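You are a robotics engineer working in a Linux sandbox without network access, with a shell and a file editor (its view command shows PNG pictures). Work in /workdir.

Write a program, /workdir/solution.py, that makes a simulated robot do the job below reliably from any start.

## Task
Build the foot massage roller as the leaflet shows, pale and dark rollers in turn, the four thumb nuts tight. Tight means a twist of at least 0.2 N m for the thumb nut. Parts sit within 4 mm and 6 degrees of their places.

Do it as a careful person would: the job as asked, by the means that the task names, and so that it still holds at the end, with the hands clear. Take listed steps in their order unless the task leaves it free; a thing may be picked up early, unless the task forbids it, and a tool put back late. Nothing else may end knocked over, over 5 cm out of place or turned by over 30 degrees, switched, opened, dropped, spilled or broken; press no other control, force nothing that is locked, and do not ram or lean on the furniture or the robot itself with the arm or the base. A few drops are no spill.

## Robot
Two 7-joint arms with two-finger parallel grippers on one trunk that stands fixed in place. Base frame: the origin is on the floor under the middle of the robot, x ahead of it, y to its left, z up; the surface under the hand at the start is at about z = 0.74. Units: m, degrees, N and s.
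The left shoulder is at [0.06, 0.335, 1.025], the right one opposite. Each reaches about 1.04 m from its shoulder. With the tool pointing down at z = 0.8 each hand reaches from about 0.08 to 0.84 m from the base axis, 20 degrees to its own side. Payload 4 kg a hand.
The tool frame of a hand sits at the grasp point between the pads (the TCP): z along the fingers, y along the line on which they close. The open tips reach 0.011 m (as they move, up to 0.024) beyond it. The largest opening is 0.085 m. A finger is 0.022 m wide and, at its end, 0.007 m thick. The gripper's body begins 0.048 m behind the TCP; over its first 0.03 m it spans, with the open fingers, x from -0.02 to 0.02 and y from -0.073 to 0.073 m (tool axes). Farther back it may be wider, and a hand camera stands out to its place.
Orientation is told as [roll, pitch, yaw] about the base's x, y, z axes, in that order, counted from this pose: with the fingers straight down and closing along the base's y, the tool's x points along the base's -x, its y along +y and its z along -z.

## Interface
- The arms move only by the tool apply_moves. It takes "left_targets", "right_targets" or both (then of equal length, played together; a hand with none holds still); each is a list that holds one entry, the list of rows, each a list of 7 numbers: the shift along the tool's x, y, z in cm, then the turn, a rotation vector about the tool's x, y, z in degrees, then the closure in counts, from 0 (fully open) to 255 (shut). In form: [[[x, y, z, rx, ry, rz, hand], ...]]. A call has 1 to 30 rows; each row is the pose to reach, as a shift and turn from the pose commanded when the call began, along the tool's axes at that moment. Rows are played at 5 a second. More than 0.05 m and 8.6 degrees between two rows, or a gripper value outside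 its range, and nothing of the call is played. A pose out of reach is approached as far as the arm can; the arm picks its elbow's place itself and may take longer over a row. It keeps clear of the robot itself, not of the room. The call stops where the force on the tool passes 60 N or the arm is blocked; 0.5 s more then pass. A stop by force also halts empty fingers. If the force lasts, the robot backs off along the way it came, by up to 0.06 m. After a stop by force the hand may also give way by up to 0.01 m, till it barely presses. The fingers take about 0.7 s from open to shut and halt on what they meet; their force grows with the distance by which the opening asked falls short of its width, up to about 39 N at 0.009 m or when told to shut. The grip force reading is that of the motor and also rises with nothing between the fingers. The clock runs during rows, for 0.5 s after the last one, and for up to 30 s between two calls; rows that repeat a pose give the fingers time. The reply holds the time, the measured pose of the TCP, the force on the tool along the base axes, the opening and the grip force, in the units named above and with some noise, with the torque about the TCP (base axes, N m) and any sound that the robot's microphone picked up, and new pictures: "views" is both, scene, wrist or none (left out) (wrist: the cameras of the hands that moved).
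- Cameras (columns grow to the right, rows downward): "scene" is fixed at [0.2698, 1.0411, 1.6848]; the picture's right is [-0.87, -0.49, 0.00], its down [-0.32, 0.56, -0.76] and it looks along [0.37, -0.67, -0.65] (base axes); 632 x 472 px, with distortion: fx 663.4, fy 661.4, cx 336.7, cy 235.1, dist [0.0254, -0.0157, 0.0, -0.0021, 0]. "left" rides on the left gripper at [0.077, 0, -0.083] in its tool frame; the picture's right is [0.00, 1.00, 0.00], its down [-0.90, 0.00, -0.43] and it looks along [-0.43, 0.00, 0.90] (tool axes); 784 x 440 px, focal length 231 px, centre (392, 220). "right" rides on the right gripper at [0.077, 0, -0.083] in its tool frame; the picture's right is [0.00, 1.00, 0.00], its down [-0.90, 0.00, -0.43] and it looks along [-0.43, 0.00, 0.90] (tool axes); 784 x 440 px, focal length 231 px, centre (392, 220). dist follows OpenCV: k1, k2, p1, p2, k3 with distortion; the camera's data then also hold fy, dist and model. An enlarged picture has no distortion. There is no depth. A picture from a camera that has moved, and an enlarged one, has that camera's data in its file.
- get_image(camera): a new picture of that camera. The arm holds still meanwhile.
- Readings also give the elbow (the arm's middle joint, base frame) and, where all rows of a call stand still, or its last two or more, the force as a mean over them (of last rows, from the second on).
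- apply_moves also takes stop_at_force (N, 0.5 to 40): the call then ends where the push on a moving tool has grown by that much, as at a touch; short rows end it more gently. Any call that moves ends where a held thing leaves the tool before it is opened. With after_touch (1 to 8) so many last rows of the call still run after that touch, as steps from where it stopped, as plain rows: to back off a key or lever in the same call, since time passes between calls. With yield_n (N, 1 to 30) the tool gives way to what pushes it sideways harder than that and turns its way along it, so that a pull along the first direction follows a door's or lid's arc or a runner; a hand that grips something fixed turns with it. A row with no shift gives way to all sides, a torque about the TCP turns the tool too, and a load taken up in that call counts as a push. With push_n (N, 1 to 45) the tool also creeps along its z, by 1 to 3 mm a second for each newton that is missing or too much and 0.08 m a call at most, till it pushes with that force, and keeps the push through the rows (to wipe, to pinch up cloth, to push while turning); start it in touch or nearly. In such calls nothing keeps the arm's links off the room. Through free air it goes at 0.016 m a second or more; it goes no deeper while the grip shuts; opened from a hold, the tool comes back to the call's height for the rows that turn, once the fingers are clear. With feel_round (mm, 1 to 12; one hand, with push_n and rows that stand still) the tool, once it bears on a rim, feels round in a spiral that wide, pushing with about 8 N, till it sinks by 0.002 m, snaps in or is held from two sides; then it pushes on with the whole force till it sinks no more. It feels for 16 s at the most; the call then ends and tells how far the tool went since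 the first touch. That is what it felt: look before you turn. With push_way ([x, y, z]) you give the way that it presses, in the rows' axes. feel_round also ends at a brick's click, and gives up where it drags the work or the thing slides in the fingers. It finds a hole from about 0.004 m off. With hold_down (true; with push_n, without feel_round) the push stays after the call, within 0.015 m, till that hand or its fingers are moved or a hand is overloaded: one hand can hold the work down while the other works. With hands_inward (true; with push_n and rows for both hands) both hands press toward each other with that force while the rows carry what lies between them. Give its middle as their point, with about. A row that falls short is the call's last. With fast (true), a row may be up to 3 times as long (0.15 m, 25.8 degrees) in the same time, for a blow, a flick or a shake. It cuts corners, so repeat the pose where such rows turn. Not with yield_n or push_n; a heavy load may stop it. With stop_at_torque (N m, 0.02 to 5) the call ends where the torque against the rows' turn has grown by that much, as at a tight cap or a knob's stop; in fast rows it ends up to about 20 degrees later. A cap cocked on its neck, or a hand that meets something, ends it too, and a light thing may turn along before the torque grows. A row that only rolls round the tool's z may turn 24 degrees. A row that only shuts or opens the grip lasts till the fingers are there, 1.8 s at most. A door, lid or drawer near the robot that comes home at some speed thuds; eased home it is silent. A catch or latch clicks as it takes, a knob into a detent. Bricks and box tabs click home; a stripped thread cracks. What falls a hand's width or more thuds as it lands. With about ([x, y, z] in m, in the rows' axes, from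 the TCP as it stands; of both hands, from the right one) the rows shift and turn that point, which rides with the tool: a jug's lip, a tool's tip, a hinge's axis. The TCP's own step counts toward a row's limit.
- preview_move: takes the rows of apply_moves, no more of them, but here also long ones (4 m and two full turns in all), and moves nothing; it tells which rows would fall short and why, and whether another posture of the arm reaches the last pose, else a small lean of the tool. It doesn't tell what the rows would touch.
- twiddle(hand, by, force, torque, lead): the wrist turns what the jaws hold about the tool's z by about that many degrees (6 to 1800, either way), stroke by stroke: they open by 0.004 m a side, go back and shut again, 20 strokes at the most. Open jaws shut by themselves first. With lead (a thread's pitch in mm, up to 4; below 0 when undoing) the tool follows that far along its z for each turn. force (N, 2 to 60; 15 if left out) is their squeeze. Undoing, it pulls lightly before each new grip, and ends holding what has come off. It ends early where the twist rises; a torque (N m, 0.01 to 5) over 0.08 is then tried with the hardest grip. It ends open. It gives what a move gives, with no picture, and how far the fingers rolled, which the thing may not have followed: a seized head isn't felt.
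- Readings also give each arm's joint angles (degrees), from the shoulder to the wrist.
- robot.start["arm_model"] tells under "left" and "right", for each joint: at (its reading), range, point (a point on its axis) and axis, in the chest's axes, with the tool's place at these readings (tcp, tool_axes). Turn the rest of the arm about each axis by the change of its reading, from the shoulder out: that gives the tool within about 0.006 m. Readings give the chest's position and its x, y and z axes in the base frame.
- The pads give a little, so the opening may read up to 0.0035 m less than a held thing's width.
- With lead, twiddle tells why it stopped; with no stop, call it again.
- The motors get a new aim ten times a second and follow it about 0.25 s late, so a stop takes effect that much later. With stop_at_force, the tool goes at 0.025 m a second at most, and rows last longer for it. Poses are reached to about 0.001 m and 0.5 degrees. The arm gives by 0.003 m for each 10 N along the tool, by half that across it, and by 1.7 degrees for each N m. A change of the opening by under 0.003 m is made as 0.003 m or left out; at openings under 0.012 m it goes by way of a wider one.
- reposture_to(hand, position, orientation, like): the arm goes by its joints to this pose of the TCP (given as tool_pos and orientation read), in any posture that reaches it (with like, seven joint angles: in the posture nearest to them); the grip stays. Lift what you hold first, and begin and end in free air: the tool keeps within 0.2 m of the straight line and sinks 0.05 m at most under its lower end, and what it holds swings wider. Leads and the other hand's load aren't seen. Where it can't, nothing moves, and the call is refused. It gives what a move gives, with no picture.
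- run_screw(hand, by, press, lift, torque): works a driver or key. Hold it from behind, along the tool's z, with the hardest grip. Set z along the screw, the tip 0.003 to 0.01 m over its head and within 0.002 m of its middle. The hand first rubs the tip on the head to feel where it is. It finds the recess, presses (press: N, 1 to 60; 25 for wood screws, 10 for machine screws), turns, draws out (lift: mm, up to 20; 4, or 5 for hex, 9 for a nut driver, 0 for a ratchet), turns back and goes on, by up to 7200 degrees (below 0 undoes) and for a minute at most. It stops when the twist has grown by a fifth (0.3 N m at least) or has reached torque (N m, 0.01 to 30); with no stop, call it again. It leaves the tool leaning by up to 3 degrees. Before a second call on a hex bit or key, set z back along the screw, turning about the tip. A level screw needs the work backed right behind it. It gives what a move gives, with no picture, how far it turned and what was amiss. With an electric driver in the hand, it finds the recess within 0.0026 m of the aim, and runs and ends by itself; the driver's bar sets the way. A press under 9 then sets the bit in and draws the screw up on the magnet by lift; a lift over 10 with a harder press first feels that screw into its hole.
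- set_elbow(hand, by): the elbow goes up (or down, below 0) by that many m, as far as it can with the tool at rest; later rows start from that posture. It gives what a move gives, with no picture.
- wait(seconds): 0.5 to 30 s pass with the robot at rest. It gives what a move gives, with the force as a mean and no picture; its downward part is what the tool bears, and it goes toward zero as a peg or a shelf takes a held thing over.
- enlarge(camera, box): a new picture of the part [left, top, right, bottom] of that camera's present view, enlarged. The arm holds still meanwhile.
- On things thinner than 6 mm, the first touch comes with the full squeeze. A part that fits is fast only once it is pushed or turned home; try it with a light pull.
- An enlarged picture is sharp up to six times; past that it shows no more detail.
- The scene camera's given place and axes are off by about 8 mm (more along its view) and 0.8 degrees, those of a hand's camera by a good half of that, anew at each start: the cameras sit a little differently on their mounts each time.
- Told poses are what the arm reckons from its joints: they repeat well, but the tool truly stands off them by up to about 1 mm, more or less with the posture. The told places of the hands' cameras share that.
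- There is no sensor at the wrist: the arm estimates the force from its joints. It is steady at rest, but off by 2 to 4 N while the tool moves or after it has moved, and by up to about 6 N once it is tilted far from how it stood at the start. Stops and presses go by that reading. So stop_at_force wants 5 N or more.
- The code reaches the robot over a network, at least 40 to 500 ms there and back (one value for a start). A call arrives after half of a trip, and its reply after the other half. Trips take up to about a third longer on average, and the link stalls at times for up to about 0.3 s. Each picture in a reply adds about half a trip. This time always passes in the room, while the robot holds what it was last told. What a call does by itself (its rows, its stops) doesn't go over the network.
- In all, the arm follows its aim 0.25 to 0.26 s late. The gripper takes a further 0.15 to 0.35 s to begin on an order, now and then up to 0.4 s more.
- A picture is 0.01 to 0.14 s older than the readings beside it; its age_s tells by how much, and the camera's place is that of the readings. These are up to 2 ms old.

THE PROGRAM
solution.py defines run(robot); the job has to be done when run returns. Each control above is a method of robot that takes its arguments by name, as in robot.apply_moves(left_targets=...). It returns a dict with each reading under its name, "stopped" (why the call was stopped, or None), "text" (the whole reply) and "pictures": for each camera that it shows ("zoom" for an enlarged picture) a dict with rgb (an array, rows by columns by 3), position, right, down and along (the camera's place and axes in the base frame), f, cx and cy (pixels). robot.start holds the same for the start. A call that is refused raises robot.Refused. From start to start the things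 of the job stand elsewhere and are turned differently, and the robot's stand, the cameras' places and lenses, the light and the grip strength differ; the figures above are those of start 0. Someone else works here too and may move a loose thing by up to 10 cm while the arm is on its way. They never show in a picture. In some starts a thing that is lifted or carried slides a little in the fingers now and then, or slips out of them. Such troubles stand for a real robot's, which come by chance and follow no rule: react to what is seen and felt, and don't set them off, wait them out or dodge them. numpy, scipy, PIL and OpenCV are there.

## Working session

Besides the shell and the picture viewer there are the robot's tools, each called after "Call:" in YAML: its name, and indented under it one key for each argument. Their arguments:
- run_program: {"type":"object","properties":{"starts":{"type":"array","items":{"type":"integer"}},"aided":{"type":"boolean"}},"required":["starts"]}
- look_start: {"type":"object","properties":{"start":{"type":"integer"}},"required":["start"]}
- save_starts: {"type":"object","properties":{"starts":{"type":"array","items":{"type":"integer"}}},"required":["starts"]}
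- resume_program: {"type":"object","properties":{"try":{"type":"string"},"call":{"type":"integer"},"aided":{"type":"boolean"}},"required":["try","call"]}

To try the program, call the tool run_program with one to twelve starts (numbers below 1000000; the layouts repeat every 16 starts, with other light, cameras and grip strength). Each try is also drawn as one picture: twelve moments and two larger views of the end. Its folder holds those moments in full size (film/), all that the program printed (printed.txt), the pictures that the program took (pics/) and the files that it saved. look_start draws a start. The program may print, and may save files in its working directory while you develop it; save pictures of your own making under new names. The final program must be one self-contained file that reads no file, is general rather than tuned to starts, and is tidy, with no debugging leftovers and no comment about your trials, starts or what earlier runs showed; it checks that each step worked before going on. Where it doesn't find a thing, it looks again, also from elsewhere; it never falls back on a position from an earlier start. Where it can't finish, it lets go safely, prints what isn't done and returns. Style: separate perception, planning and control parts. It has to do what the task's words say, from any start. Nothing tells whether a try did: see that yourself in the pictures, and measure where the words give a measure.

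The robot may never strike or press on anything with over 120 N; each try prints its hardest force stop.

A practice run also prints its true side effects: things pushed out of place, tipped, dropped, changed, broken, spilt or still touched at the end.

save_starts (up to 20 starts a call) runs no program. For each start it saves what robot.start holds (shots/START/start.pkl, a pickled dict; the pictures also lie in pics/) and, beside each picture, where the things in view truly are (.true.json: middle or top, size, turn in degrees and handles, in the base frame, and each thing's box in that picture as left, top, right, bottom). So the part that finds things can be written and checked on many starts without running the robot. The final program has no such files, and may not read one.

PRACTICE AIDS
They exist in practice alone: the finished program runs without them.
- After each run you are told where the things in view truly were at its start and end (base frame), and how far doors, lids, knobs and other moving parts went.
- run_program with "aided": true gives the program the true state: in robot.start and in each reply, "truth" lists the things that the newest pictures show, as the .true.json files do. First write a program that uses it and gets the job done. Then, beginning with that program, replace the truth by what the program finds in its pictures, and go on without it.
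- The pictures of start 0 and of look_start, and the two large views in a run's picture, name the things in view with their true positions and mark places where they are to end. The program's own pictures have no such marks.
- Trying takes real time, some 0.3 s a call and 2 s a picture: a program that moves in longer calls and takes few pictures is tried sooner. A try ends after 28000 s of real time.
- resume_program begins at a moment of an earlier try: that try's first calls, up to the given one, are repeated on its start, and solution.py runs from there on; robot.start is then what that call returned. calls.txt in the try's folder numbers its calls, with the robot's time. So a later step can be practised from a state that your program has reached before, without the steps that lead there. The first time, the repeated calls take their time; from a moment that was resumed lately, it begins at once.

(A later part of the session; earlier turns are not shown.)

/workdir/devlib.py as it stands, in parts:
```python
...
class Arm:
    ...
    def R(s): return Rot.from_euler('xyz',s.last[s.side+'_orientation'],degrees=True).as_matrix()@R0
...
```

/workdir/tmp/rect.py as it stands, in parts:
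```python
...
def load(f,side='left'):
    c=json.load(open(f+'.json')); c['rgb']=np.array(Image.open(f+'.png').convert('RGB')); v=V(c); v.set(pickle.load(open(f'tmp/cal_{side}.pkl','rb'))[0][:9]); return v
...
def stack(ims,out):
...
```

View /workdir/tmp/o.png

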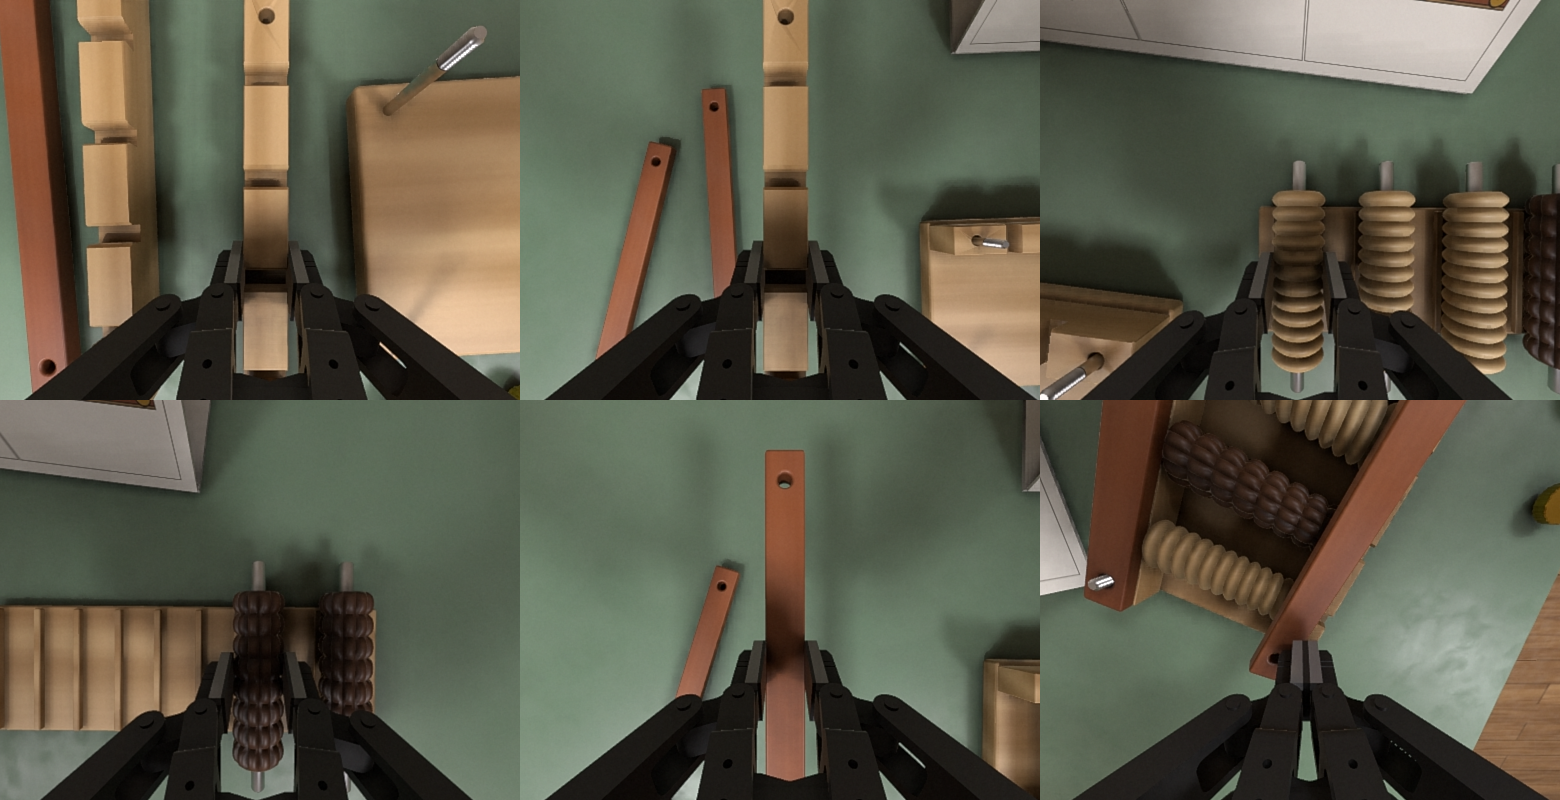

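```bash
cd /workdir && python3 - <<'E'
import pickle,numpy as np,glob
np.set_printoptions(precision=4,suppress=True,linewidth=170)
for f in sorted(glob.glob('runs/009*/data.pkl'))[:10:3]:
    D=pickle.load(open(f,'rb'))
    for i in (0,9,12):
        d=D[i];c=d['cam']
        print(f[5:18],d['side'],d['R'].T@(c['position']-d['p']),d['R'].T@c['along'],c['f'],c['cx'],c['cy'],c['along'],d['q'])
print(c.keys())
for d in D: print(d['side'],np.round(np.degrees(np.arctan2(-d['R'][0,1],d['R'][1,1]))),d['q'][6],end=' | ')
S=pickle.load(open('shots/0/start.pkl','rb'))
print(); print([j['range'] for j in S['arm_model']['left']['joints']] if 'joints' in S['arm_model']['left'] else S['arm_model']['left'])
E
sed -n 1,400p runs/007_start8/printed.txt | grep -n -i -E "twid|roll|stroke" | head -12 | cut -c1-420
```

```text
009_start101/ left [ 0.0766  0.0014 -0.0827] [-0.4311  0.0005  0.9023] 231.3 392.0 220.0 [-0.0145  0.003  -0.9999] [-15.1, 31.5, 2.5, 87.0, -13.7, 38.6, 27.1]
009_start101/ left [ 0.0776 -0.0016 -0.0826] [-0.4306 -0.0006  0.9025] 231.3 392.0 220.0 [ 0.4306  0.0002 -0.9025] [-3.6, 57.6, -45.8, 61.4, 38.9, 75.0, 142.9]
009_start101/ right [ 0.0765  0.0006 -0.0836] [-0.4306  0.0007  0.9026] 231.3 392.0 220.0 [-0.0069 -0.0056 -1.    ] [-2.2, 29.1, 4.6, 91.4, -8.6, 34.8, 12.8]
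009_start107/ left [ 0.0757 -0.0007 -0.0834] [-0.4285  0.0006  0.9035] 231.3 392.0 220.0 [-0.0117  0.0043 -0.9999] [-14.2, 31.5, 4.0, 87.2, -15.0, 38.7, 28.0]
009_start107/ left [ 0.0778  0.0006 -0.0827] [-0.4314 -0.0002  0.9023] 231.3 392.0 220.0 [ 0.4298 -0.0072 -0.903 ] [-4.9, 56.8, -48.1, 65.1, 40.0, 73.9, 140.5]
009_start107/ right [ 0.0768 -0.0008 -0.0837] [-0.4287  0.0005  0.9034] 231.3 392.0 220.0 [-0.0119 -0.0022 -0.9999] [-2.3, 29.3, 4.6, 91.0, -8.4, 35.5, 12.4]
009_start111/ left [ 0.0759  0.001  -0.0834] [-0.4316 -0.0008  0.9021] 231.3 392.0 220.0 [-0.0133  0.0073 -0.9999] [-14.0, 31.5, 4.4, 87.2, -15.3, 38.5, 28.3]
009_start111/ left [ 0.0783 -0.0009 -0.0826] [-0.4301  0.0003  0.9028] 231.3 392.0 220.0 [ 0.4317 -0.0005 -0.902 ] [-0.8, 58.4, -44.9, 58.9, 38.3, 75.6, 142.2]
009_start111/ right [ 0.0767 -0.0001 -0.0837] [-0.4305 -0.0006  0.9026] 231.3 392.0 220.0 [-0.0053  0.0068 -1.    ] [-2.9, 29.1, 3.8, 91.5, -8.9, 34.7, 12.9]
009_start98/d left [ 0.0768 -0.0012 -0.0828] [-0.4291 -0.0008  0.9032] 231.3 392.0 220.0 [-0.0106  0.0025 -0.9999] [-15.5, 31.5, 2.1, 87.1, -13.7, 38.4, 27.0]
009_start98/d left [ 0.0765  0.0009 -0.0829] [-0.4308  0.0025  0.9025] 231.3 392.0 220.0 [ 0.4292 -0.003  -0.9033] [-2.6, 58.3, -45.3, 59.0, 38.3, 75.9, 143.9]
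009_start98/d right [ 0.0772 -0.0004 -0.0831] [-0.4293 -0.0008  0.9032] 231.3 392.0 220.0 [-0.0091 -0.001  -1.    ] [-2.2, 29.2, 4.6, 91.3, -9.0, 35.1, 13.3]
dict_keys(['position', 'right', 'down', 'along', 'f', 'cx', 'cy', 'age_s', 'rgb'])
left 179.0 27.0 | left 179.0 8.1 | left 179.0 -11.2 | left 179.0 -26.3 | left 179.0 -19.2 | left 135.0 37.2 | left 90.0 82.6 | left 100.0 70.6 | left 50.0 107.1 | left -0.0 143.9 | left -177.0 -15.7 | left 179.0 4.3 | right -179.0 13.3 | right -179.0 -7.4 | right -179.0 -23.9 | right -179.0 -35.7 | right -179.0 -35.2 | right -135.0 21.8 | right -90.0 72.7 | right -100.0 58.7 | right -50.0 97.4 | right -0.0 138.9 | right -179.0 -18.0 | right -179.0 -2.7 | 
{'at': [-1.0, 17.12, -34.53, 87.41, 9.82, 78.5, 145.72], 'range': [[-175.0, 175.0], [-126.0, 126.0], [-175.0, 175.0], [2.0, 145.0], [-175.0, 175.0], [-117.0, 117.0], [-175.0, 175.0]], 'point': [[0.06, 0.33, -0.1284], [0.0599, 0.3354, 0.0], [0.1217, 0.3428, 0.2011], [0.1803, 0.3386, 0.4032], [0.3457, 0.2182, 0.3627], [0.4314, 0.1596, 0.3417], [0.4313, 0.1594, 0.1742]], 'axis': [[0.0, 0.0, -1.0], [-0.0175, 0.9998, 0.0], [0.2944, 0.0052, 0.9557], [0.5272, 0.8332, -0.1669], [0.8097, -0.5521, -0.1991], [0.5634, 0.8262, 0.0002], [0.0004, 0.0, -1.0]], 'slides': [False, False, False, False, False, False, False], 'tcp': [0.4314, 0.1594, 0.0322], 'tool_axes': [[-1.0, 0.0003, -0.0004], [0.0003, 1.0, 0.0], [0.0004, 0.0, -1.0]]}
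42:   placed {'name': 'ribbed roller', 'centre': [0.655, 0.14, 0.782], 'size': [0.028, 0.13, 0.028], 'yaw': -90.0, 'tilt': 0, 'foot_top_z': [0.768, 0.797]}
49:   placed {'name': 'ribbed roller', 'centre': [0.654, 0.04, 0.782], 'size': [0.028, 0.13, 0.028], 'yaw': -91.0, 'tilt': 0, 'foot_top_z': [0.768, 0.797]}
56:   placed {'name': 'ribbed roller', 'centre': [0.654, -0.06, 0.782], 'size': [0.028, 0.13, 0.028], 'yaw': -90.0, 'tilt': 0, 'foot_top_z': [0.768, 0.797]}
63:   placed {'name': 'studded roller', 'centre': [0.654, 0.09, 0.782], 'size': [0.028, 0.13, 0.028], 'yaw': -90.0, 'tilt': 0, 'foot_top_z': [0.768, 0.797]}
70:   placed {'name': 'studded roller', 'centre': [0.654, -0.01, 0.782], 'size': [0.028, 0.13, 0.028], 'yaw': -90.0, 'tilt': 0, 'foot_top_z': [0.768, 0.797]}
98:[429.9] twiddled: p [0.7139 0.1674 0.8322] [-0.1, -0.2, 90.0] F [-0.6, -1.1, 2.7] T [0.19, -0.22, 0.1] gap 0.0 0.0 stop the jaws are shut, and hold nothing ['stops so far: 1, the hardest at 60 N', 'fingers rolled: 0.0', 'strokes: 0', 'stopped: the jaws are shut, and hold nothing']
106:[516.3] twiddled: p [0.7191 0.1816 0.8324] [-0.3, 0.1, -10.4] F [0.8, -1.6, -0.6] T [0.06, 0.03, -0.01] gap 0.0389 0.0 stop None ['stops so far: 1, the hardest at 60 N', 'fingers rolled: 820.0', 'strokes: 6']
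108:[589.7] twiddled: p [0.7183 0.1814 0.8329] [-0.1, 0.1, -0.6] F [-0.3, -0.8, -0.3] T [-0.01, -0.09, 0.01] gap 0.0389 0.0 stop None ['stops so far: 1, the hardest at 60 N', 'fingers rolled: 890.0', 'strokes: 6']
110:[642.9] twiddled: p [0.7196 0.1806 0.8329] [0.5, 0.5, 127.9] F [0.1, -1.9, -0.6] T [0.06, -0.01, 0.03] gap 0.0384 0.1 stop the twist at the wrist rose to the torque asked for ['stops so far: 1, the hardest at 60 N', 'fingers rolled: 450.0', 'strokes: 5', 'stopped: the twist at the wrist rose to the torque asked for']
112:[655.4] twiddled: p [0.7196 0.1805 0.8331] [0.5, 0.4, 126.0] F [1.6, -1.7, -1.2] T [0.15, 0.27, 0.22] gap 0.0384 0.1 stop the twist at the wrist rose to the torque asked for ['stops so far: 1, the hardest at 60 N', 'fingers rolled: 1.0', 'strokes: 2', 'stopped: the twist at the wrist rose to the torque asked for']
114:[667.8] twiddled: p [0.7195 0.1807 0.8334] [0.5, 0.4, 122.3] F [0.2, -0.3, -0.2] T [-0.06, -0.07, 0.04] gap 0.0389 0.0 stop the twist at the wrist rose to the torque asked for ['stops so far: 1, the hardest at 60 N', 'fingers rolled: 1.0', 'strokes: 2', 'stopped: the twist at the wrist rose to the torque asked for']
116:[681.0] twiddled: p [0.7191 0.1806 0.8332] [0.3, 0.7, 98.8] F [0.7, -1.8, -1.1] T [0.17, 0.12, 0.08] gap 0.0391 0.1 stop the twist at the wrist rose to the torque asked for ['stops so far: 1, the hardest at 60 N', 'fingers rolled: 21.0', 'strokes: 2', 'stopped: the twist at the wrist rose to the torque asked for']
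```

```bash
cd /workdir && cat > tmp/stats.py <<'E'
import pickle,numpy as np,glob,cv2
np.set_printoptions(precision=2,suppress=True,linewidth=170)
from collections import defaultdict
out=defaultdict(list)
def samp(c,P):
    q=(P-c['position'])@np.array([c['right'],c['down'],c['along']]).T; uv=q[:,:2]/q[:,2:]*c['f']+[391.5,219.5]
    ok=(uv[:,0]>3)&(uv[:,0]<780)&(uv[:,1]>3)&(uv[:,1]<240)&(q[:,2]>0)
    uv=uv[ok].round().astype(int); return c['b'][uv[:,1],uv[:,0]]
for f in sorted(glob.glob('runs/009*/data.pkl')):
    D=pickle.load(open(f,'rb'))
    for side in('left','right'):
        V=[d for d in D if d['side']==side]
        for d in V: d['cam']['b']=np.log(cv2.GaussianBlur(d['cam']['rgb'].astype(np.float32),(0,0),1)+4)
        g=np.stack(np.meshgrid(np.arange(.55,.85,.01),np.arange(-.55,.6,.01),[.74]),-1).reshape(-1,3)
        T=np.median(np.vstack([samp(d['cam'],g) for d in V[:4]]),0)
        out['Tref'].append([[T[0]-T[1],T[0]-T[2],T[1]]])
        for d in V:
            for t in d['truth']:
                n=t['name']; s=np.array(t['size']); y=np.radians(t['yaw']); R=np.array([[np.cos(y),-np.sin(y)],[np.sin(y),np.cos(y)]])
                if 'leaf' in n or t['centre'][0]>.9 or abs(t['centre'][1])>.6: continue
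                u=(np.random.rand(200,2)-.5)*s[:2]*(0.6 if 'ed roller' in n else .6); z=.758 if 'base' in n else t['foot_top_z'][1]-(.003 if 'ed roller' in n else 0)
                if 'nut' in n: an=np.random.rand(200)*7; u=np.c_[np.cos(an),np.sin(an)]*.008
                x=samp(d['cam'],np.c_[u@R.T+t['centre'][:2],np.full(200,z)])
                if len(x)>30: x=np.median(x,0)-T; out[n].append([[x[0]-x[1],x[0]-x[2],x[1]]])
for k,v in out.items():
    v=np.vstack(v); print(k,len(v),'a',np.percentile(v[:,0],[1,10,50,90,99]),'warm',np.percentile(v[:,1],[1,10,50,90,99]),'l',np.percentile(v[:,2],[1,10,50,90,99]))
    if 'nut' in k or 'rail' in k or 'bar' in k: print('   b',np.percentile(v[:,1]-v[:,0],[1,10,50,90,99]), 'a-w/2',np.percentile(v[:,0]-v[:,1]/2,[1,10,50,90,99]))
E
python3 tmp/stats.py
```

```text
Tref 20 a [-0.16 -0.11 -0.05 -0.01  0.01] warm [0.03 0.11 0.2  0.28 0.31] l [4.61 4.61 4.68 4.73 4.75]
roller base 193 a [0.25 0.26 0.29 0.33 0.36] warm [0.32 0.35 0.39 0.45 0.5 ] l [-0.18 -0.09  0.05  0.16  0.23]
notched bar 259 a [0.16 0.25 0.28 0.32 0.44] warm [0.21 0.33 0.38 0.46 0.64] l [-0.75 -0.24  0.1   0.25  0.32]
   b [0.03 0.08 0.1  0.14 0.22] a-w/2 [0.04 0.07 0.09 0.11 0.15]
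top rail 191 a [-0.07  0.51  0.55  0.58  0.61] warm [-0.15  0.6   0.69  0.77  0.9 ] l [-1.24 -0.4  -0.27 -0.14  0.02]
   b [-0.08  0.09  0.14  0.19  0.31] a-w/2 [0.   0.16 0.2  0.22 0.23]
ribbed roller 308 a [0.18 0.2  0.24 0.28 0.31] warm [0.19 0.23 0.3  0.38 0.44] l [-0.59 -0.18  0.1   0.28  0.39]
roller rest 112 a [0.22 0.24 0.28 0.32 0.34] warm [0.18 0.28 0.34 0.42 0.49] l [-0.87 -0.67 -0.36 -0.2  -0.1 ]
studded roller 150 a [-0.09  0.26  0.33  0.37  0.39] warm [-0.16  0.14  0.26  0.32  0.43] l [-1.38 -1.08 -0.82 -0.65  0.02]
thumb nut 299 a [-0.08  0.12  0.33  0.39  0.43] warm [-0.19  0.43  1.14  1.44  1.56] l [-0.77 -0.65 -0.38  0.34  0.84]
   b [-0.17  0.3   0.81  1.05  1.14] a-w/2 [-0.38 -0.33 -0.24 -0.04  0.11]
```

```bash
cd /workdir && sed -i "s|T=np.median(np.vstack(\[samp(d\['cam'\],g) for d in V\[:4\]\]),0)|T=np.vstack([samp(d['cam'],g) for d in V[:4]]); aa=T[:,0]-T[:,1]; T=T[aa<np.percentile(aa,10)+0.1].mean(0)|" tmp/stats.py && python3 tmp/stats.py
```

```text
Tref 20 a [-0.21 -0.18 -0.14 -0.11 -0.09] warm [-0.08 -0.03  0.03  0.11  0.11] l [4.53 4.56 4.63 4.7  4.71]
roller base 192 a [0.36 0.37 0.39 0.4  0.41] warm [0.52 0.54 0.57 0.58 0.6 ] l [-0.13 -0.04  0.1   0.22  0.29]
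notched bar 256 a [0.26 0.36 0.39 0.41 0.54] warm [0.35 0.51 0.57 0.61 0.8 ] l [-0.76 -0.24  0.17  0.31  0.38]
   b [0.1  0.15 0.18 0.21 0.29] a-w/2 [0.06 0.09 0.1  0.11 0.17]
top rail 191 a [0.05 0.61 0.65 0.68 0.7 ] warm [0.05 0.79 0.87 0.93 1.05] l [-1.2  -0.35 -0.2  -0.08  0.06]
   b [0.   0.17 0.22 0.26 0.37] a-w/2 [0.02 0.17 0.22 0.23 0.23]
ribbed roller 306 a [0.29 0.3  0.33 0.36 0.38] warm [0.35 0.4  0.47 0.53 0.6 ] l [-0.63 -0.15  0.13  0.33  0.43]
roller rest 113 a [0.34 0.35 0.36 0.38 0.44] warm [0.32 0.43 0.51 0.57 0.62] l [-0.81 -0.61 -0.3  -0.15  0.04]
studded roller 148 a [0.01 0.37 0.41 0.45 0.48] warm [0.01 0.31 0.41 0.48 0.55] l [-1.32 -1.06 -0.79 -0.6   0.06]
thumb nut 299 a [0.02 0.2  0.43 0.48 0.5 ] warm [-0.01  0.47  1.32  1.59  1.73] l [-0.72 -0.58 -0.33  0.37  0.89]
   b [-0.09  0.25  0.89  1.12  1.23] a-w/2 [-0.38 -0.32 -0.23 -0.01  0.12]
```

```bash
mkdir -p /workdir/src && cd /workdir && cat > src/a_kit.py <<'E'
"""Builds the foot massage roller with two arms and their hand cameras.

Lengths are in metres, angles in degrees, places in the robot's base frame.
"""
from dataclasses import dataclass, replace
from functools import cache
from itertools import product

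import cv2
import numpy as np
from scipy.spatial.transform import Rotation

# --------------------------------------------------------------------------------------
# The kit and the gripper
# --------------------------------------------------------------------------------------

X, Y, UP = np.eye(3)
TABLE = 0.74
FEET = 0.002
STUD_X, STUD_Y, STUD_TIP = 0.128, 0.060, 0.810
NOTCHES = (-0.10, -0.05, 0.0, 0.05, 0.10)
KIT = {"base": 1, "bar": 2, "rail": 2, "pale": 3, "dark": 2, "nut": 4}
HALF = {
    "base": np.array([0.145, 0.075, 0.008]),
    "bar": np.array([0.145, 0.011, 0.015]),
    "rail": np.array([0.145, 0.011, 0.006]),
    "pale": np.array([0.047, 0.014, 0.014]),
    "dark": np.array([0.047, 0.014, 0.014]),
    "nut": np.array([0.013, 0.013, 0.007]),
    "stud": np.array([0.003, 0.003, 0.026]),
    "cradle": np.array([0.040, 0.025, 0.006]),
}
ROLLERS = ("pale", "dark")
CRADLE_LIFT = 0.008


def unit(vectors):
    return vectors / np.linalg.norm(vectors, axis=-1, keepdims=True)


def dot(a, b):
    return (a * b).sum(-1)


def spin(yaw):
    return Rotation.from_euler("z", yaw, degrees=True).as_matrix()


def wrap(angle, period=360.0):
    return (angle + period / 2) % period - period / 2


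@dataclass(eq=False)
class Part:
    """A piece of the kit; its length lies along the first of its axes."""

    kind: str
    centre: np.ndarray
    axes: np.ndarray

    @property
    def half(self):
        return HALF[self.kind]

    @property
    def yaw(self):
        return np.degrees(np.arctan2(self.axes[1, 0], self.axes[0, 0]))

    @property
    def tilt(self):
        return np.degrees(np.arccos(np.clip(self.axes[2, 2], -1, 1)))

    def to_world(self, points):
        return np.asarray(points) @ self.axes.T + self.centre

    def to_local(self, points):
        return (points - self.centre) @ self.axes


def lying(kind, x, y, yaw, lift=0.0):
    """A part that lies level on the table, or that much above it."""
    foot = TABLE + lift + (FEET if kind == "base" else 0.0)
    return Part(kind, np.array([x, y, foot + HALF[kind][2]]), spin(yaw))


def fingertip(gap):
    """How far the fingers reach beyond the TCP at an opening."""
    return np.interp(gap, [0.03, 0.06, 0.085], [0.024, 0.020, 0.011])


def gripper_blocks(gap):
    """The gripper as convex blocks: each is two faces (half x, least y, most y, z) in tool axes."""
    inner, tip = gap / 2, fingertip(gap)
    pad = (0.011, inner, inner + 0.007, tip), (0.011, inner, inner + 0.014, tip - 0.0375)
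    knuckle = (0.014, inner, inner + 0.014, tip - 0.0375), (0.020, inner - 0.002, inner + 0.033, tip - 0.046)
    link = knuckle[1], (0.020, 0.008, 0.068, -0.065)
    palm = (0.020, 0.0, 0.068, -0.060), (0.0375, 0.0, 0.073, -0.080)
    return [np.array([[sx * half, sy * y, z] for half, *ys, z in faces for sx in (-1, 1) for y in ys])
            for faces in (pad, knuckle, link, palm) for sy in (-1, 1)]
E
cat > src/b_see.py <<'E'


# --------------------------------------------------------------------------------------
# Perception
# --------------------------------------------------------------------------------------

CONTOUR, RIM, HOLE, NOTCH = range(4)
LYING = np.array([0.01, 0.01, 1e-5, 1e-5, 1e-5, 0.1])
MOUNT_DOUBT = np.array([0.004, 0.004, 0.004, 0.008, 0.008, 0.008])
SHIFTED_OFF = 0.006


class Camera:
    """What is learnt about a hand camera: its error of mounting, and the table's colour in it."""

    def __init__(self):
        self.error = np.zeros(6)
        self.margin = 0.007
        self.table = None


class View:
    """A picture of a hand camera, with the places of camera and gripper when it was taken."""

    def __init__(self, camera, picture, eye, gripper):
        self.camera, self.told_eye, self.gripper = camera, eye, gripper
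        self.told_axes = Rotation.from_matrix(
            np.column_stack([picture[name] for name in ("right", "down", "along")])).as_matrix()
        self.rgb = cv2.GaussianBlur(picture["rgb"].astype(np.float32), (0, 0), 0.7) + 4
        self.focal, self.middle = picture["f"], np.array([picture["cx"], picture["cy"]]) - 0.5
        self.correct()

    def correct(self):
        """Takes over the camera's error of mounting, and marks what the gripper hides."""
        error = self.camera.error
        self.eye = self.told_eye + self.told_axes @ error[:3]
        self.axes = self.told_axes @ Rotation.from_rotvec(error[3:]).as_matrix()
        self.unhidden = np.ones(self.rgb.shape[:2], np.float32)
        around = self.camera.margin * np.array(list(product((-1, 1), (-1, 1), [0]))) @ self.axes.T
        for block in self.gripper:
            corners = self.project((block[:, None] + around).reshape(-1, 3))
            cv2.fillConvexPoly(self.unhidden, cv2.convexHull(corners.astype(np.int32)), 0)

    def depth(self, points):
        return np.maximum((points - self.eye) @ self.axes[:, 2], 1e-3)

    def project(self, points):
        flat = (points - self.eye) @ self.axes[:, :2]
        return flat / self.depth(points)[..., None] * self.focal + self.middle

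    def colours(self, pixels):
        return cv2.remap(self.rgb, np.clip(pixels, -9, 999).astype(np.float32), None,
                         cv2.INTER_LINEAR, borderMode=cv2.BORDER_REPLICATE)

    def shows(self, pixels):
        return cv2.remap(self.unhidden, np.clip(pixels, -9, 999).astype(np.float32), None,
                         cv2.INTER_NEAREST) > 0

    def tones(self, colours):
        """How much redder, yellower and lighter than the table the colours are."""
        red, green, blue = np.moveaxis(np.log(colours / self.camera.table), -1, 0)
        return red - green, green - blue, green


def floor_plan(middle, half, cell, z):
    """A level grid of points."""
    xs, ys = (np.arange(m - h, m + h, cell) for m, h in zip(middle, half))
    return np.stack(np.broadcast_arrays(xs[:, None], ys[None], z), -1)


def table_colour(views):
    """The table's colour: the least red of the common colours in front of the robot."""
    grid = floor_plan((0.72, 0.0), (0.15, 0.5), 0.005, TABLE)
    colours = np.vstack([view.colours(view.project(grid))[view.shows(view.project(grid))] for view in views])
    redness = np.log(colours[:, 0] / colours[:, 1])
    return np.median(colours[redness < np.percentile(redness, 10) + 0.1], 0)


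def ramp(values, zero, one):
    return np.clip((values - zero) / (one - zero), 0, 1)


def likeness(kind, red, yellow, light):
    """How well tones suit a kind of thing, from 0 to 1."""
    if kind == "table":
        return ramp(red, 0.24, 0.16) * ramp(yellow, 0.3, 0.2) * ramp(light, -1.3, -1.1)
    if kind == "rail":
        return ramp(red, 0.47, 0.56) * ramp(yellow, 0.6, 0.45)
    if kind == "dark":
        return ramp(red, 0.20, 0.30) * ramp(light, -0.3, -0.5) * ramp(yellow, 0.2, 0.1)
    if kind == "nut":
        return np.maximum(ramp(yellow, 0.35, 0.5), ramp(light, 0.55, 0.7) * ramp(yellow, 0.0, 0.1))
    return ramp(red, 0.18, 0.27) * ramp(red, 0.60, 0.50) * ramp(yellow, 0.55, 0.4) * ramp(yellow, -0.05, 0.03)


def edge(points, tangent, face, other_face, radius, sort):
    """Rows that tell a rounded edge: the core's points, their tangent and the two faces that meet there."""
    columns = np.broadcast_arrays(points, tangent, face, other_face)
    return np.hstack([*columns, np.tile([radius, sort], (len(columns[0]), 1))])


def line(middle, way, half):
    return middle + np.outer(np.linspace(-half, half, max(int(half / 0.002), 4) + 2)[1:-1], way)


def ring(axis, count=24):
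    """Radial and tangent directions round an axis."""
    angles = np.arange(count)[:, None] * 2 * np.pi / count
    radial = np.cos(angles) * np.roll(axis, 1) + np.sin(angles) * np.roll(axis, 2)
    return radial, np.cross(axis, radial)


def box_edges(half, radius):
    core = half - radius
    return [edge(line(core * (s * np.roll(way, 1) + t * np.roll(way, 2)), way, core @ way),
                 way, s * np.roll(way, 1), t * np.roll(way, 2), radius, CONTOUR)
            for way, s, t in product(np.eye(3), (-1, 1), (-1, 1))]


def hole_edges(middle, radius):
    radial, tangent = ring(UP, 16)
    return [edge(middle + radius * radial, tangent, UP, -radial, 0.0, HOLE)]


SH = dict(base_r=0.003, bar_r=0.0003, rail_r=0.0012, bar_h=0.004, rail_h=0.004, nut_r=0.0128, nut_h=0.003, roll_r=0.0035, roll_s=0.0128)


@cache
def edge_model(kind):
    """All edges of a kind of part that can show in a picture, in its own axes."""
    half = HALF[kind]
    top = half[2] * UP
    if kind == "base":
        return np.vstack(box_edges(half, SH['base_r']))
    if kind in ROLLERS:
        radial, tangent = ring(X, 48)
        core = half - SH['roll_r']
        return np.vstack([edge(s * core[0] * X + core[1] * radial, tangent, radial, s * X, SH['roll_r'], CONTOUR) for s in (-1, 1)]
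                         + [edge(line(0, X, core[0]), X, UP, s * Y, SH['roll_s'], RIM) for s in (-1, 1)])
    radial, tangent = ring(UP, 32)
    if kind == "nut":
        return np.vstack([edge(top + SH['nut_r'] * radial, tangent, UP, radial, 0.0, RIM)] + hole_edges(top, SH['nut_h']))
    if kind == "stud":
        return np.vstack([edge(top - 0.001 * UP + 0.002 * radial[::2], tangent[::2], UP, radial[::2], 0.001, CONTOUR)]
                         + [edge(line(top - 0.005 * UP, UP, 0.004), UP, UP, way, half[0], RIM) for way in (X, -X, Y, -Y)])
    edges = np.vstack(box_edges(half, SH[kind+'_r']) + hole_edges(top + STUD_X * X, SH[kind+'_h']) + hole_edges(top - STUD_X * X, SH[kind+'_h']))
    if kind == "rail":
        return edges
    over_notch = (np.abs(edges[:, :1] - NOTCHES).min(1) < 0.009) & (edges[:, 2] > 0)
    lips = []
    for notch, s in product(NOTCHES, (-1, 1)):
        chamfer = unit(UP - s * X)
        lips.append(edge(line(top + (notch + s * 0.006) * X, Y, 0.010), Y, UP, chamfer, 0.0, NOTCH))
        lips.append(edge(line(top - 0.0015 * UP + (notch + s * 0.0045) * X, Y, 0.010), Y, chamfer, -s * X, 0.0, NOTCH))
    return np.vstack([edges[~over_notch], *lips])


def behind(points, eye, others):
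    """Which points another part hides from the eye, or nearly."""
    hidden = np.zeros(len(points), bool)
    for other in others:
        start = other.to_local(eye)
        ray = other.to_local(points) - start + 1e-12
        ends = (np.array([-1, 1])[:, None, None] * (other.half + [0.002, 0.002, 0.0]) - start) / ray
        enters, leaves = ends.min(0).max(1), ends.max(0).min(1)
        hidden |= (enters < leaves) & (enters < 0.99) & (leaves > 0)
    return hidden


def outline(part, view, others):
    """The points of a part's edges that a view should show, their outward normals and their sorts."""
    model = edge_model(part.kind)
    points, tangent, face, other_face = np.split(model[:, :12], 4, axis=1)
    radius, sort = model[:, 12:].T
    sight = part.to_local(view.eye) - points
    two_sided = (sort == RIM) | (sort == HOLE)
    normals = unit(np.cross(tangent, sight))
    normals *= np.sign(dot(normals, other_face + face * ~two_sided[:, None]))[:, None]
    shown = np.where(two_sided, dot(face, sight) > 0, (dot(face, sight) > 0) != (dot(other_face, sight) > 0))
    points = part.to_world(points + normals * radius[:, None])
    shown &= view.shows(view.project(points)[None])[0] & (dot(unit(points - view.eye), view.axes[:, 2]) > 0.45)
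    shown[shown] = ~behind(points[shown], view.eye, [other for other in others if other is not part])
    return points[shown], normals[shown] @ part.axes.T, sort[shown]


def find_edges(view, kind, pixels, across, sorts, span):
    """Searches across an outline for the edge in the picture: its offset in pixels, and a weight for it."""
    steps = np.arange(-np.ceil(span) - 3, np.ceil(span) + 3.1, 0.5)
    places = pixels[:, None] + across[:, None] * steps[:, None]
    sideways = 1.5 * across[:, None, ::-1] * [1, -1]
    profile = sum(view.colours(places + side * sideways) for side in (-1, 0, 1)) / 3
    inside, outside = profile[:, :-10], profile[:, 10:]
    slope = cv2.GaussianBlur(profile[:, 6:-4] - profile[:, 4:-6], (7, 1), 1.2)
    slope /= np.linalg.norm(profile.mean(1), axis=1)[:, None, None]
    backdrop = unit(outside)
    lighter = dot(slope, backdrop)
    hue = np.linalg.norm(slope - lighter[..., None] * backdrop, axis=2)
    on_table = likeness("table", *view.tones(outside)) > 0.5
    if kind == "base":
        strength = hue * on_table
    else:
        strength = np.where((sorts >= HOLE)[:, None], -0.4 * lighter, np.hypot(hue, 0.25 * lighter))
    if kind != "stud":
        strength *= (likeness("table", *view.tones(inside)) < 0.5) | (view.tones(inside)[2] > 0.55)
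    strength *= view.shows(places[:, :-10]) & view.shows(places[:, 10:])
    before, here, after = strength[:, :-2], strength[:, 1:-1], strength[:, 2:]
    peaks = here * ((here >= before) & (here >= after) & (before > 0) & (after > 0))
    best = np.argmax(peaks * np.exp(-0.7 * (steps[6:-6] / span) ** 2), 1)
    before, here, after, peak, clear = (a[np.arange(len(best)), best] for a in (before, here, after, peaks, on_table[:, 1:-1]))
    offset = steps[6:-6][best] + 0.25 * np.clip((after - before) / (2 * here - before - after + 1e-9), -1, 1)
    return offset, ramp(peak, 0.008, 0.025) * np.where(clear | (sorts >= HOLE), 1.0, 0.5)


def edge_terms(part, view, others, search):
    """Offsets between a part's outline and the picture, their weights, and their slopes by part and camera."""
    points, normals, sorts = outline(part, view, others)
    if len(points) < 4:
        return np.zeros(0), np.zeros(0), np.zeros((0, 6)), np.zeros((0, 6))
    pixels, scale = view.project(points), view.focal / view.depth(points)
    across = unit(normals @ view.axes[:, :2])
    span = np.clip(search * np.median(scale), 2.0, 24.0)
    offsets, weights = find_edges(view, part.kind, pixels, across, sorts, span)
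    weights /= 1 + (offsets / max(span / 3, 0.6)) ** 2
    slopes = np.column_stack([across, -dot(across, pixels - view.middle) / view.focal]) @ view.axes.T * scale[:, None]
    by_part = np.hstack([slopes @ part.axes, np.cross(points - part.centre, slopes) @ part.axes])
    by_camera = -np.hstack([slopes @ view.axes, np.cross(points - view.eye, slopes) @ view.axes])
    return offsets, weights, by_part, by_camera


def fit(parts, views, others=(), doubt=LYING, search=0.008, calibrate=False):
    """Shifts and turns parts, within the doubt on each of their axes, until their outlines lie on the views' edges.

    With calibrate, the error of the views' camera is found along with them.
    """
    camera = views[0].camera
    doubts = np.concatenate([MOUNT_DOUBT] + [doubt] * len(parts))
    gone = np.concatenate([camera.error * calibrate, np.zeros(6 * len(parts))])
    for share in (1, 1, 0.6, 0.4, 0.25, 0.15, 0.1, 0.0):
        normal, pull = np.diag(doubts ** -2.0), -gone / doubts ** 2
        for (index, part), view in product(enumerate(parts, 1), views):
            offsets, weights, by_part, by_camera = edge_terms(part, view, others, search * share)
            slopes, columns = np.hstack([by_camera * calibrate, by_part]), np.r_[0:6, 6 * index:6 * index + 6]
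            normal[np.ix_(columns, columns)] += slopes.T * weights @ slopes
            pull[columns] += slopes.T @ (weights * offsets)
        step = np.linalg.solve(normal, pull)
        gone += step
        for part, change in zip(parts, step[6:].reshape(-1, 6)):
            part.centre = part.to_world(change[:3])
            part.axes = part.axes @ Rotation.from_rotvec(change[3:]).as_matrix()
        if calibrate:
            camera.error = gone[:6].copy()
            for view in views:
                view.correct()


def support(part, views, others=()):
    """The share of a part's outline that the views bear out."""
    terms = [edge_terms(part, view, others, 0.0) for view in views]
    offsets, weights = (np.concatenate([term[i] for term in terms]) for i in (0, 1))
    return ((np.abs(offsets) < 1.2) & (weights > 0.1)).sum() / max(len(offsets), 12)


def top_view(kind, views, grid, cell):
    """How much each cell of a grid looks like a kind of part from all sides, and whether it was seen."""
    least, seen = np.ones(grid.shape[:2], np.float32), np.zeros(grid.shape[:2], bool)
    for view in views:
        pixels = view.project(grid)
        shown = view.shows(pixels) & (unit(view.eye - grid)[..., 2] > 0.6)
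        like = cv2.GaussianBlur(likeness(kind, *view.tones(view.colours(pixels))).astype(np.float32), (0, 0), 0.002 / cell)
        least = np.where(shown, np.minimum(least, like), least)
        seen |= shown
    return least * seen, seen


def ribbing(views, grid, cell):
    """The fine ups and downs of lightness on wood, from the view that looks most steeply on each cell."""
    best, steepest = np.zeros(grid.shape[:2], np.float32), np.zeros(grid.shape[:2])
    for view in views:
        pixels = view.project(grid)
        steep = unit(view.eye - grid)[..., 2] * view.shows(pixels)
        light = view.tones(view.colours(pixels))[2].astype(np.float32)
        ripple = np.clip(light - cv2.GaussianBlur(light, (0, 0), 0.003 / cell), -0.1, 0.1) * 10
        best, steepest = np.where(steep > steepest, ripple, best), np.maximum(steep, steepest)
    return best


def candidates(kind, views, middle, radius, lift):
    """Likely places of parts of a kind within a radius, best first, each with a score."""
    length, width, height = HALF[kind]
    cell = 0.0015 if kind == "pale" else 0.002
    z = lying(kind, 0, 0, 0, lift).centre[2] + height * (0.8 if kind in ROLLERS else 1.0)
    grid = floor_plan(middle, np.add(radius, length + 0.02), cell, z)
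    like, seen = top_view(kind, views, grid, cell)
    layers = np.dstack([like, seen] + ([like * ribbing(views, grid, cell)] if kind == "pale" else [])).astype(np.float32)
    size, found = np.array(grid.shape[:2]) * cell / 2, []
    for yaw in [0] if kind == "nut" else range(-90, 90, 3 if length > 0.1 else 6):
        axes = spin(yaw)[:2, :2]
        local = floor_plan((0, 0), np.abs(axes.T) @ size, cell, 0.0)[..., :2]
        places = local @ axes.T + middle[:2]
        turned = cv2.remap(layers, ((places - grid[0, 0, :2]) / cell)[..., ::-1].astype(np.float32), None, cv2.INTER_LINEAR)

        def mean(layer, along, across, shift=(0, 0)):
            box = [2 * int(half / cell) + 1 for half in (across, along)]
            return np.roll(cv2.blur(layer, box), np.rint(np.divide(shift, cell)).astype(int), (0, 1))

        def share(*box):
            sums = mean(turned[..., :2], *box)
            return sums[..., 0] / (sums[..., 1] + 0.1)

        if kind == "pale":
            phase = local[..., :1] * 2 * np.pi * 6 / length - [0, np.pi / 2]
            waves = (turned[..., 2:] * np.cos(phase)).astype(np.float32)
            score = 2 * np.linalg.norm(mean(waves, length, width - 0.003), axis=2)
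        else:
            sides = [share(length, 0.003, (0, s * (width + 0.006))) for s in (-1, 1)]
            ends = [share(0.003, width, (s * (length + 0.006), 0)) for s in (-1, 1)]
            score = share(length - 0.002, width - 0.002) - np.maximum(*sides) - 0.3 * sum(ends)
        score *= (np.abs(places - middle[:2]) < radius).all(2)
        peaks = (score == cv2.dilate(score, np.ones((15, 15)))) & (score > 0.25)
        found += [(value, *place, yaw) for value, place in zip(score[peaks], places[peaks])]
    kept = []
    for value, x, y, yaw in sorted(found, reverse=True):
        part = lying(kind, x, y, yaw, lift)
        if not any((np.abs(other.to_local(part.centre)) < other.half * [1.9, 1.6, 9]).all() for _, other in kept):
            kept.append((value, part))
    return kept
E
cat > tmp/ds.py <<'E'
import pickle,numpy as np,glob,cv2,sys,time
sys.path.insert(0,'/workdir')
exec(open('/workdir/src/a_kit.py').read()+open('/workdir/src/b_see.py').read())
np.set_printoptions(precision=2,suppress=True,linewidth=170)
NAME={'roller base':'base','notched bar':'bar','top rail':'rail','ribbed roller':'pale','studded roller':'dark','thumb nut':'nut'}
def as_part(t):
    k=NAME[t['name']]; return lying(k,*t['centre'][:2],t['yaw']+(90 if k in ROLLERS else 0),CRADLE_LIFT if k in ROLLERS else 0)
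def load(f):
    D=pickle.load(open(f,'rb')); cams={'left':Camera(),'right':Camera()}; V={'left':[],'right':[]}; T={}
    for d in D:
        v=View(cams[d['side']],d['cam'],d['p']+d['R']@[0.077,0,-0.083],[b@d['R'].T+d['p'] for b in gripper_blocks(d['gap'])]); v.tag=d['tag']; V[d['side']].append(v)
        for t in d['truth']:
            if t['name'] in NAME and abs(t['centre'][1])<.65 and t['centre'][0]<1: T.setdefault(tuple(t['centre']),t)
    for s in V: cams[s].table=table_colour(V[s][:4])
    return V,[as_part(t) for t in T.values()]
FILES=sorted(glob.glob('/workdir/runs/009*/data.pkl'))
def draw(v,parts,others=(),k=2):
    im=cv2.resize(np.clip(v.rgb,0,255).astype(np.uint8),None,fx=k,fy=k,interpolation=cv2.INTER_CUBIC)
    m=cv2.resize(v.unhidden.astype(np.uint8),None,fx=k,fy=k,interpolation=cv2.INTER_NEAREST)
    im[cv2.morphologyEx(m,cv2.MORPH_GRADIENT,np.ones((2,2)))>0]=(0,200,255)
    for p in parts:
        P,N,S=outline(p,v,others)
        if len(P)<4: continue
        o,w,_,_=edge_terms(p,v,others,0)
        for u,a,b in zip(v.project(P),o,w): cv2.circle(im,tuple(((u+.5)*k-.5).round().astype(int)),1,(0,255,0) if abs(a)<1.2 and b>.1 else (255,0,0),-1)
    return im[...,::-1]
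E
cat > tmp/t1.py <<'E'
exec(open('/workdir/tmp/ds.py').read())
for f in FILES:
    V,T=load(f); views=V['left'][:4]+V['right'][:4]; print(f[14:28],len(T))
    for k,n in KIT.items():
        t=time.time(); C=candidates(k,views,np.array([.72,.05]),np.array([.22,.55]),CRADLE_LIFT if k in ROLLERS else 0); t=time.time()-t
        e=[]
        for s,p in C[:n+1]:
            q=min((q for q in T if q.kind==k),key=lambda q:np.linalg.norm(q.centre-p.centre)); d=q.to_local(p.centre)*1000
            e.append(f'{s:.2f}({d[0]:.0f},{d[1]:.0f},{wrap(p.yaw-q.yaw,180)*(k!="nut"):.0f})')
        print(f'  {k} {t:.1f}s',*e)
E
python3 tmp/t1.py
```

```text
009_start101/d 14
  base 2.9s 0.88(-1,-2,0) 0.35(334,15,21)
  bar 2.4s 0.67(-4,1,0) 0.64(-3,3,-1)
  rail 2.7s 0.79(-1,1,1) 0.72(-2,2,1)
  pale 2.6s 0.76(-1,1,3) 0.54(-16,1,-3) 0.54(11,-0,-3)
  dark 1.0s 0.68(4,5,-3) 0.58(2,3,3)
  nut 0.1s 0.73(2,-0,0) 0.61(0,-3,-0) 0.59(1,-1,0) 0.55(-1,-2,-0)
009_start102/d 14
  base 2.7s 0.84(-1,-7,1) 0.34(348,-68,34)
  bar 2.6s 0.55(-3,-0,1) 0.46(-155,-1,3) 0.26(43,-39,4)
  rail 3.5s 0.51(-5,-3,-1) 0.49(-3,-1,-1)
  pale 2.6s 0.79(-7,-2,-4) 0.76(-8,-5,2) 0.74(-7,1,-4)
  dark 1.0s 0.70(-2,1,2) 0.62(-2,-4,2)
  nut 0.1s 0.39(2,-4,-0) 0.32(2,1,0) 0.29(4,-2,-0) 0.28(3,-3,0)
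009_start103/d 14
  base 3.1s 0.83(1,-1,-1) 0.37(330,45,2)
  bar 2.7s 0.78(-4,-3,0) 0.66(-2,-2,-1)
  rail 2.4s 0.84(-4,-2,0) 0.68(-2,0,-1)
  pale 2.7s 0.56(-11,4,2) 0.54(-20,-0,2) 0.53(-19,3,2)
  dark 1.0s 0.57(-0,4,2) 0.51(1,0,-4)
  nut 0.1s 0.69(5,1,-0) 0.63(3,-2,0) 0.55(3,-1,-0) 0.54(3,-1,-0)
009_start107/d 14
  base 3.0s 0.86(-2,1,0) 0.35(300,-144,-45)
  bar 2.9s 0.74(0,1,0) 0.72(-0,4,1)
  rail 2.8s 0.79(1,2,1) 0.75(1,2,-1)
  pale 2.9s 0.82(2,1,0) 0.81(-2,-2,0) 0.81(-2,0,0)
  dark 1.1s 0.65(2,1,6) 0.46(-0,4,6)
  nut 0.1s 0.74(-3,-3,-0) 0.53(0,-1,0) 0.48(-1,-0,0) 0.44(-0,-1,-0)
009_start109/d 14
  base 3.2s 0.86(2,-2,1) 0.34(330,12,34)
  bar 3.1s 0.74(-2,-2,1) 0.68(-1,-3,2)
  rail 2.5s 0.72(2,-2,1) 0.68(3,-1,0)
  pale 2.6s 0.93(-4,1,-3) 0.92(-4,0,-3) 0.90(-5,-4,-3)
  dark 1.0s 0.63(2,5,3) 0.59(3,1,-3)
  nut 0.1s 0.76(-3,2,0) 0.64(0,3,0) 0.63(1,2,-0) 0.63(-0,1,0)
009_start110/d 14
  base 2.9s 0.84(3,4,-2) 0.37(332,-4,-44)
  bar 2.8s 0.74(4,-5,-2) 0.69(2,-6,1) 0.45(-217,171,82)
  rail 3.0s 0.62(3,-7,0) 0.57(5,-7,-2)
  pale 2.7s 0.84(2,2,2) 0.78(1,1,2) 0.78(1,3,2)
  dark 1.1s 0.61(6,1,2) 0.60(6,5,2)
  nut 0.1s 0.71(-4,-1,0) 0.66(-6,2,0) 0.64(-3,4,-0) 0.63(-6,1,0)
009_start111/d 14
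  base 2.9s 0.85(2,1,0) 0.29(281,-174,30)
  bar 2.9s 0.72(1,-4,0) 0.55(3,-5,2)
  rail 2.6s 0.57(3,-4,0) 0.55(3,-6,2)
  pale 2.4s 0.82(1,-10,0) 0.76(5,-7,0) 0.69(1,-4,0)
  dark 1.1s 0.28(6,0,0)
  nut 0.1s 0.38(-6,1,0) 0.32(-7,4,0) 0.31(-4,4,0)
009_start96/da 14
  base 2.9s 0.82(4,-3,-2) 0.32(-422,-209,10)
  bar 2.9s 0.54(3,-2,-2) 0.46(-2,-4,-4)
  rail 2.9s 0.74(6,1,1) 0.27(-2,-7,-1)
  pale 2.8s 0.71(-4,-2,-4) 0.69(-7,4,-4) 0.60(-3,-7,-4)
  dark 1.1s 0.38(-2,6,2) 0.32(-2,5,2)
  nut 0.1s 0.66(-5,3,-0)
009_start97/da 14
  base 2.9s 0.86(-2,-1,2) 0.36(583,-162,35)
  bar 2.9s 0.74(-1,4,0) 0.66(-3,4,-1)
  rail 2.9s 0.76(-2,6,1) 0.67(0,3,0)
  pale 2.6s 0.85(-3,-3,-1) 0.84(-2,-1,-1) 0.76(-3,-3,-1)
  dark 0.9s 0.64(1,1,-1) 0.54(2,-1,-1)
  nut 0.1s 0.51(1,0,0) 0.49(2,-1,0) 0.45(1,-2,0) 0.44(2,-0,-0)
009_start98/da 14
  base 2.8s 0.87(0,-0,0) 0.36(341,-19,9)
  bar 2.8s 0.69(-3,-2,1) 0.60(-2,1,0)
  rail 2.9s 0.79(2,3,1) 0.59(-2,-2,1)
  pale 2.7s 0.88(-5,-1,-1) 0.87(-4,-3,-1) 0.83(-4,-5,-1)
  dark 1.0s 0.51(0,6,-1) 0.45(1,6,-1)
  nut 0.1s 0.59(1,4,-0) 0.50(-1,2,-0) 0.48(-3,3,0) 0.46(-1,3,0)
```

```bash
cd /workdir && cat > tmp/t2.py <<'E'
exec(open('/workdir/tmp/ds.py').read())
out={}
for f in FILES:
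    V,T=load(f); B=[t for t in T if t.kind=='base'][0]; print(f[14:27],end=' ')
    for s in V:
        b=replace(B,centre=B.centre+[0.004,-0.005,0],axes=spin(B.yaw+2))
        vs=V[s][:10]; t=time.time()
        fit([b],vs,search=0.014,calibrate=True); 
        vs[0].camera.margin=0.002
        fit([b],vs,search=0.004,calibrate=True); t=time.time()-t
        for v in V[s]: v.correct()
        e=vs[0].camera.error
        res=np.concatenate([o[w>.3] for o,w,_,_ in [edge_terms(b,v,(),0) for v in vs]])
        print(s[0],e[:3]*1000,np.degrees(e[3:]),'base',(b.centre-B.centre)[:2]*1000,f'{b.yaw-B.yaw:.2f} sup {support(b,vs):.2f} med {np.median(abs(res)):.2f} mean {res.mean():.2f}',end=' ' if s=='left' else '\n')
        out[f,s]=(e,b.centre,b.axes)
pickle.dump(out,open('tmp/cal.pkl','wb')); print(t)
cv2.imwrite('tmp/o.png',np.vstack([np.hstack([draw(V['right'][i],[b],k=1) for i in ii]) for ii in ((3,4),(6,8),(9,10))]))
E
python3 tmp/t2.py
```

```text
009_start101/ l [-0.35 -1.32  1.59] [0.19 0.05 0.03] base [-0.83  0.91] 0.47 sup 0.98 med 0.18 mean 0.02 r [ 2.11  1.53 11.05] [-0.04  0.06 -0.02] base [-0.82 -0.34] 0.39 sup 0.97 med 0.18 mean 0.08
009_start102/ l [ 2.47 -0.64 -4.71] [ 0.35 -0.09 -0.39] base [-0.26  0.63] -0.00 sup 0.98 med 0.14 mean 0.03 r [-3.29 -0.64  1.39] [ 0.16 -0.12  0.23] base [-0.7  -0.02] -0.04 sup 0.98 med 0.12 mean 0.03
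009_start103/ l [-2.66 -4.03  5.84] [ 0.15 -0.12  0.01] base [ 0.17 -0.15] -0.29 sup 0.97 med 0.19 mean 0.06 r [-0.13 -1.65 11.07] [-0.13  0.15 -0.03] base [-0.31 -0.48] -0.33 sup 0.97 med 0.25 mean 0.10
009_start107/ l [0.54 1.8  1.38] [ 0.29  0.35 -0.28] base [0.6  0.59] -0.04 sup 0.98 med 0.19 mean 0.07 r [-2.39  1.52  3.92] [0.29 0.04 0.29] base [1.47 0.1 ] 0.00 sup 0.98 med 0.17 mean 0.08
009_start109/ l [0.04 0.91 1.86] [ 0.12 -0.07  0.25] base [-0.5 -0.8] 0.12 sup 0.98 med 0.25 mean 0.11 r [-1.3   0.54  0.22] [0.12 0.06 0.51] base [-0.46 -0.31] 0.21 sup 0.97 med 0.17 mean 0.08
009_start110/ l [-1.26  5.08 -0.84] [ 0.08 -0.32 -0.14] base [-0.21 -0.91] -0.53 sup 0.97 med 0.27 mean 0.12 r [1.17 4.31 2.96] [-0.09 -0.28  0.25] base [-0.05 -1.77] -0.57 sup 0.95 med 0.21 mean 0.07
009_start111/ l [-4.82  2.43 -0.76] [0.08 0.2  0.04] base [-1.13  1.57] 0.01 sup 0.97 med 0.28 mean 0.11 r [-2.28  4.53 -9.11] [-0.11  0.22  0.13] base [-0.51 -0.09] -0.18 sup 0.96 med 0.16 mean 0.01
009_start96/d l [0.56 0.92 4.18] [-0.4  -0.08 -0.14] base [-0.33  0.25] -0.35 sup 0.98 med 0.21 mean 0.07 r [ -1.47  -4.15 -10.59] [-0.52  0.03  0.13] base [-0.18 -0.71] -0.44 sup 0.98 med 0.15 mean 0.09
009_start97/d l [ 4.71 -2.45  4.5 ] [0.21 0.07 0.06] base [-0.5   0.03] 0.43 sup 0.98 med 0.14 mean 0.03 r [ 2.04 -0.76  3.24] [-0.46 -0.32  0.36] base [-0.5  -0.65] 0.52 sup 0.96 med 0.24 mean 0.18
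009_start98/d l [ 0.55 -1.92  7.03] [-0.26  0.15  0.48] base [0.38 0.69] 0.36 sup 0.98 med 0.26 mean 0.09 r [-0.78 -0.7  -2.8 ] [-0.05  0.09  0.11] base [-0.29 -0.04] 0.37 sup 0.97 med 0.19 mean 0.09
0.3174293041229248
```

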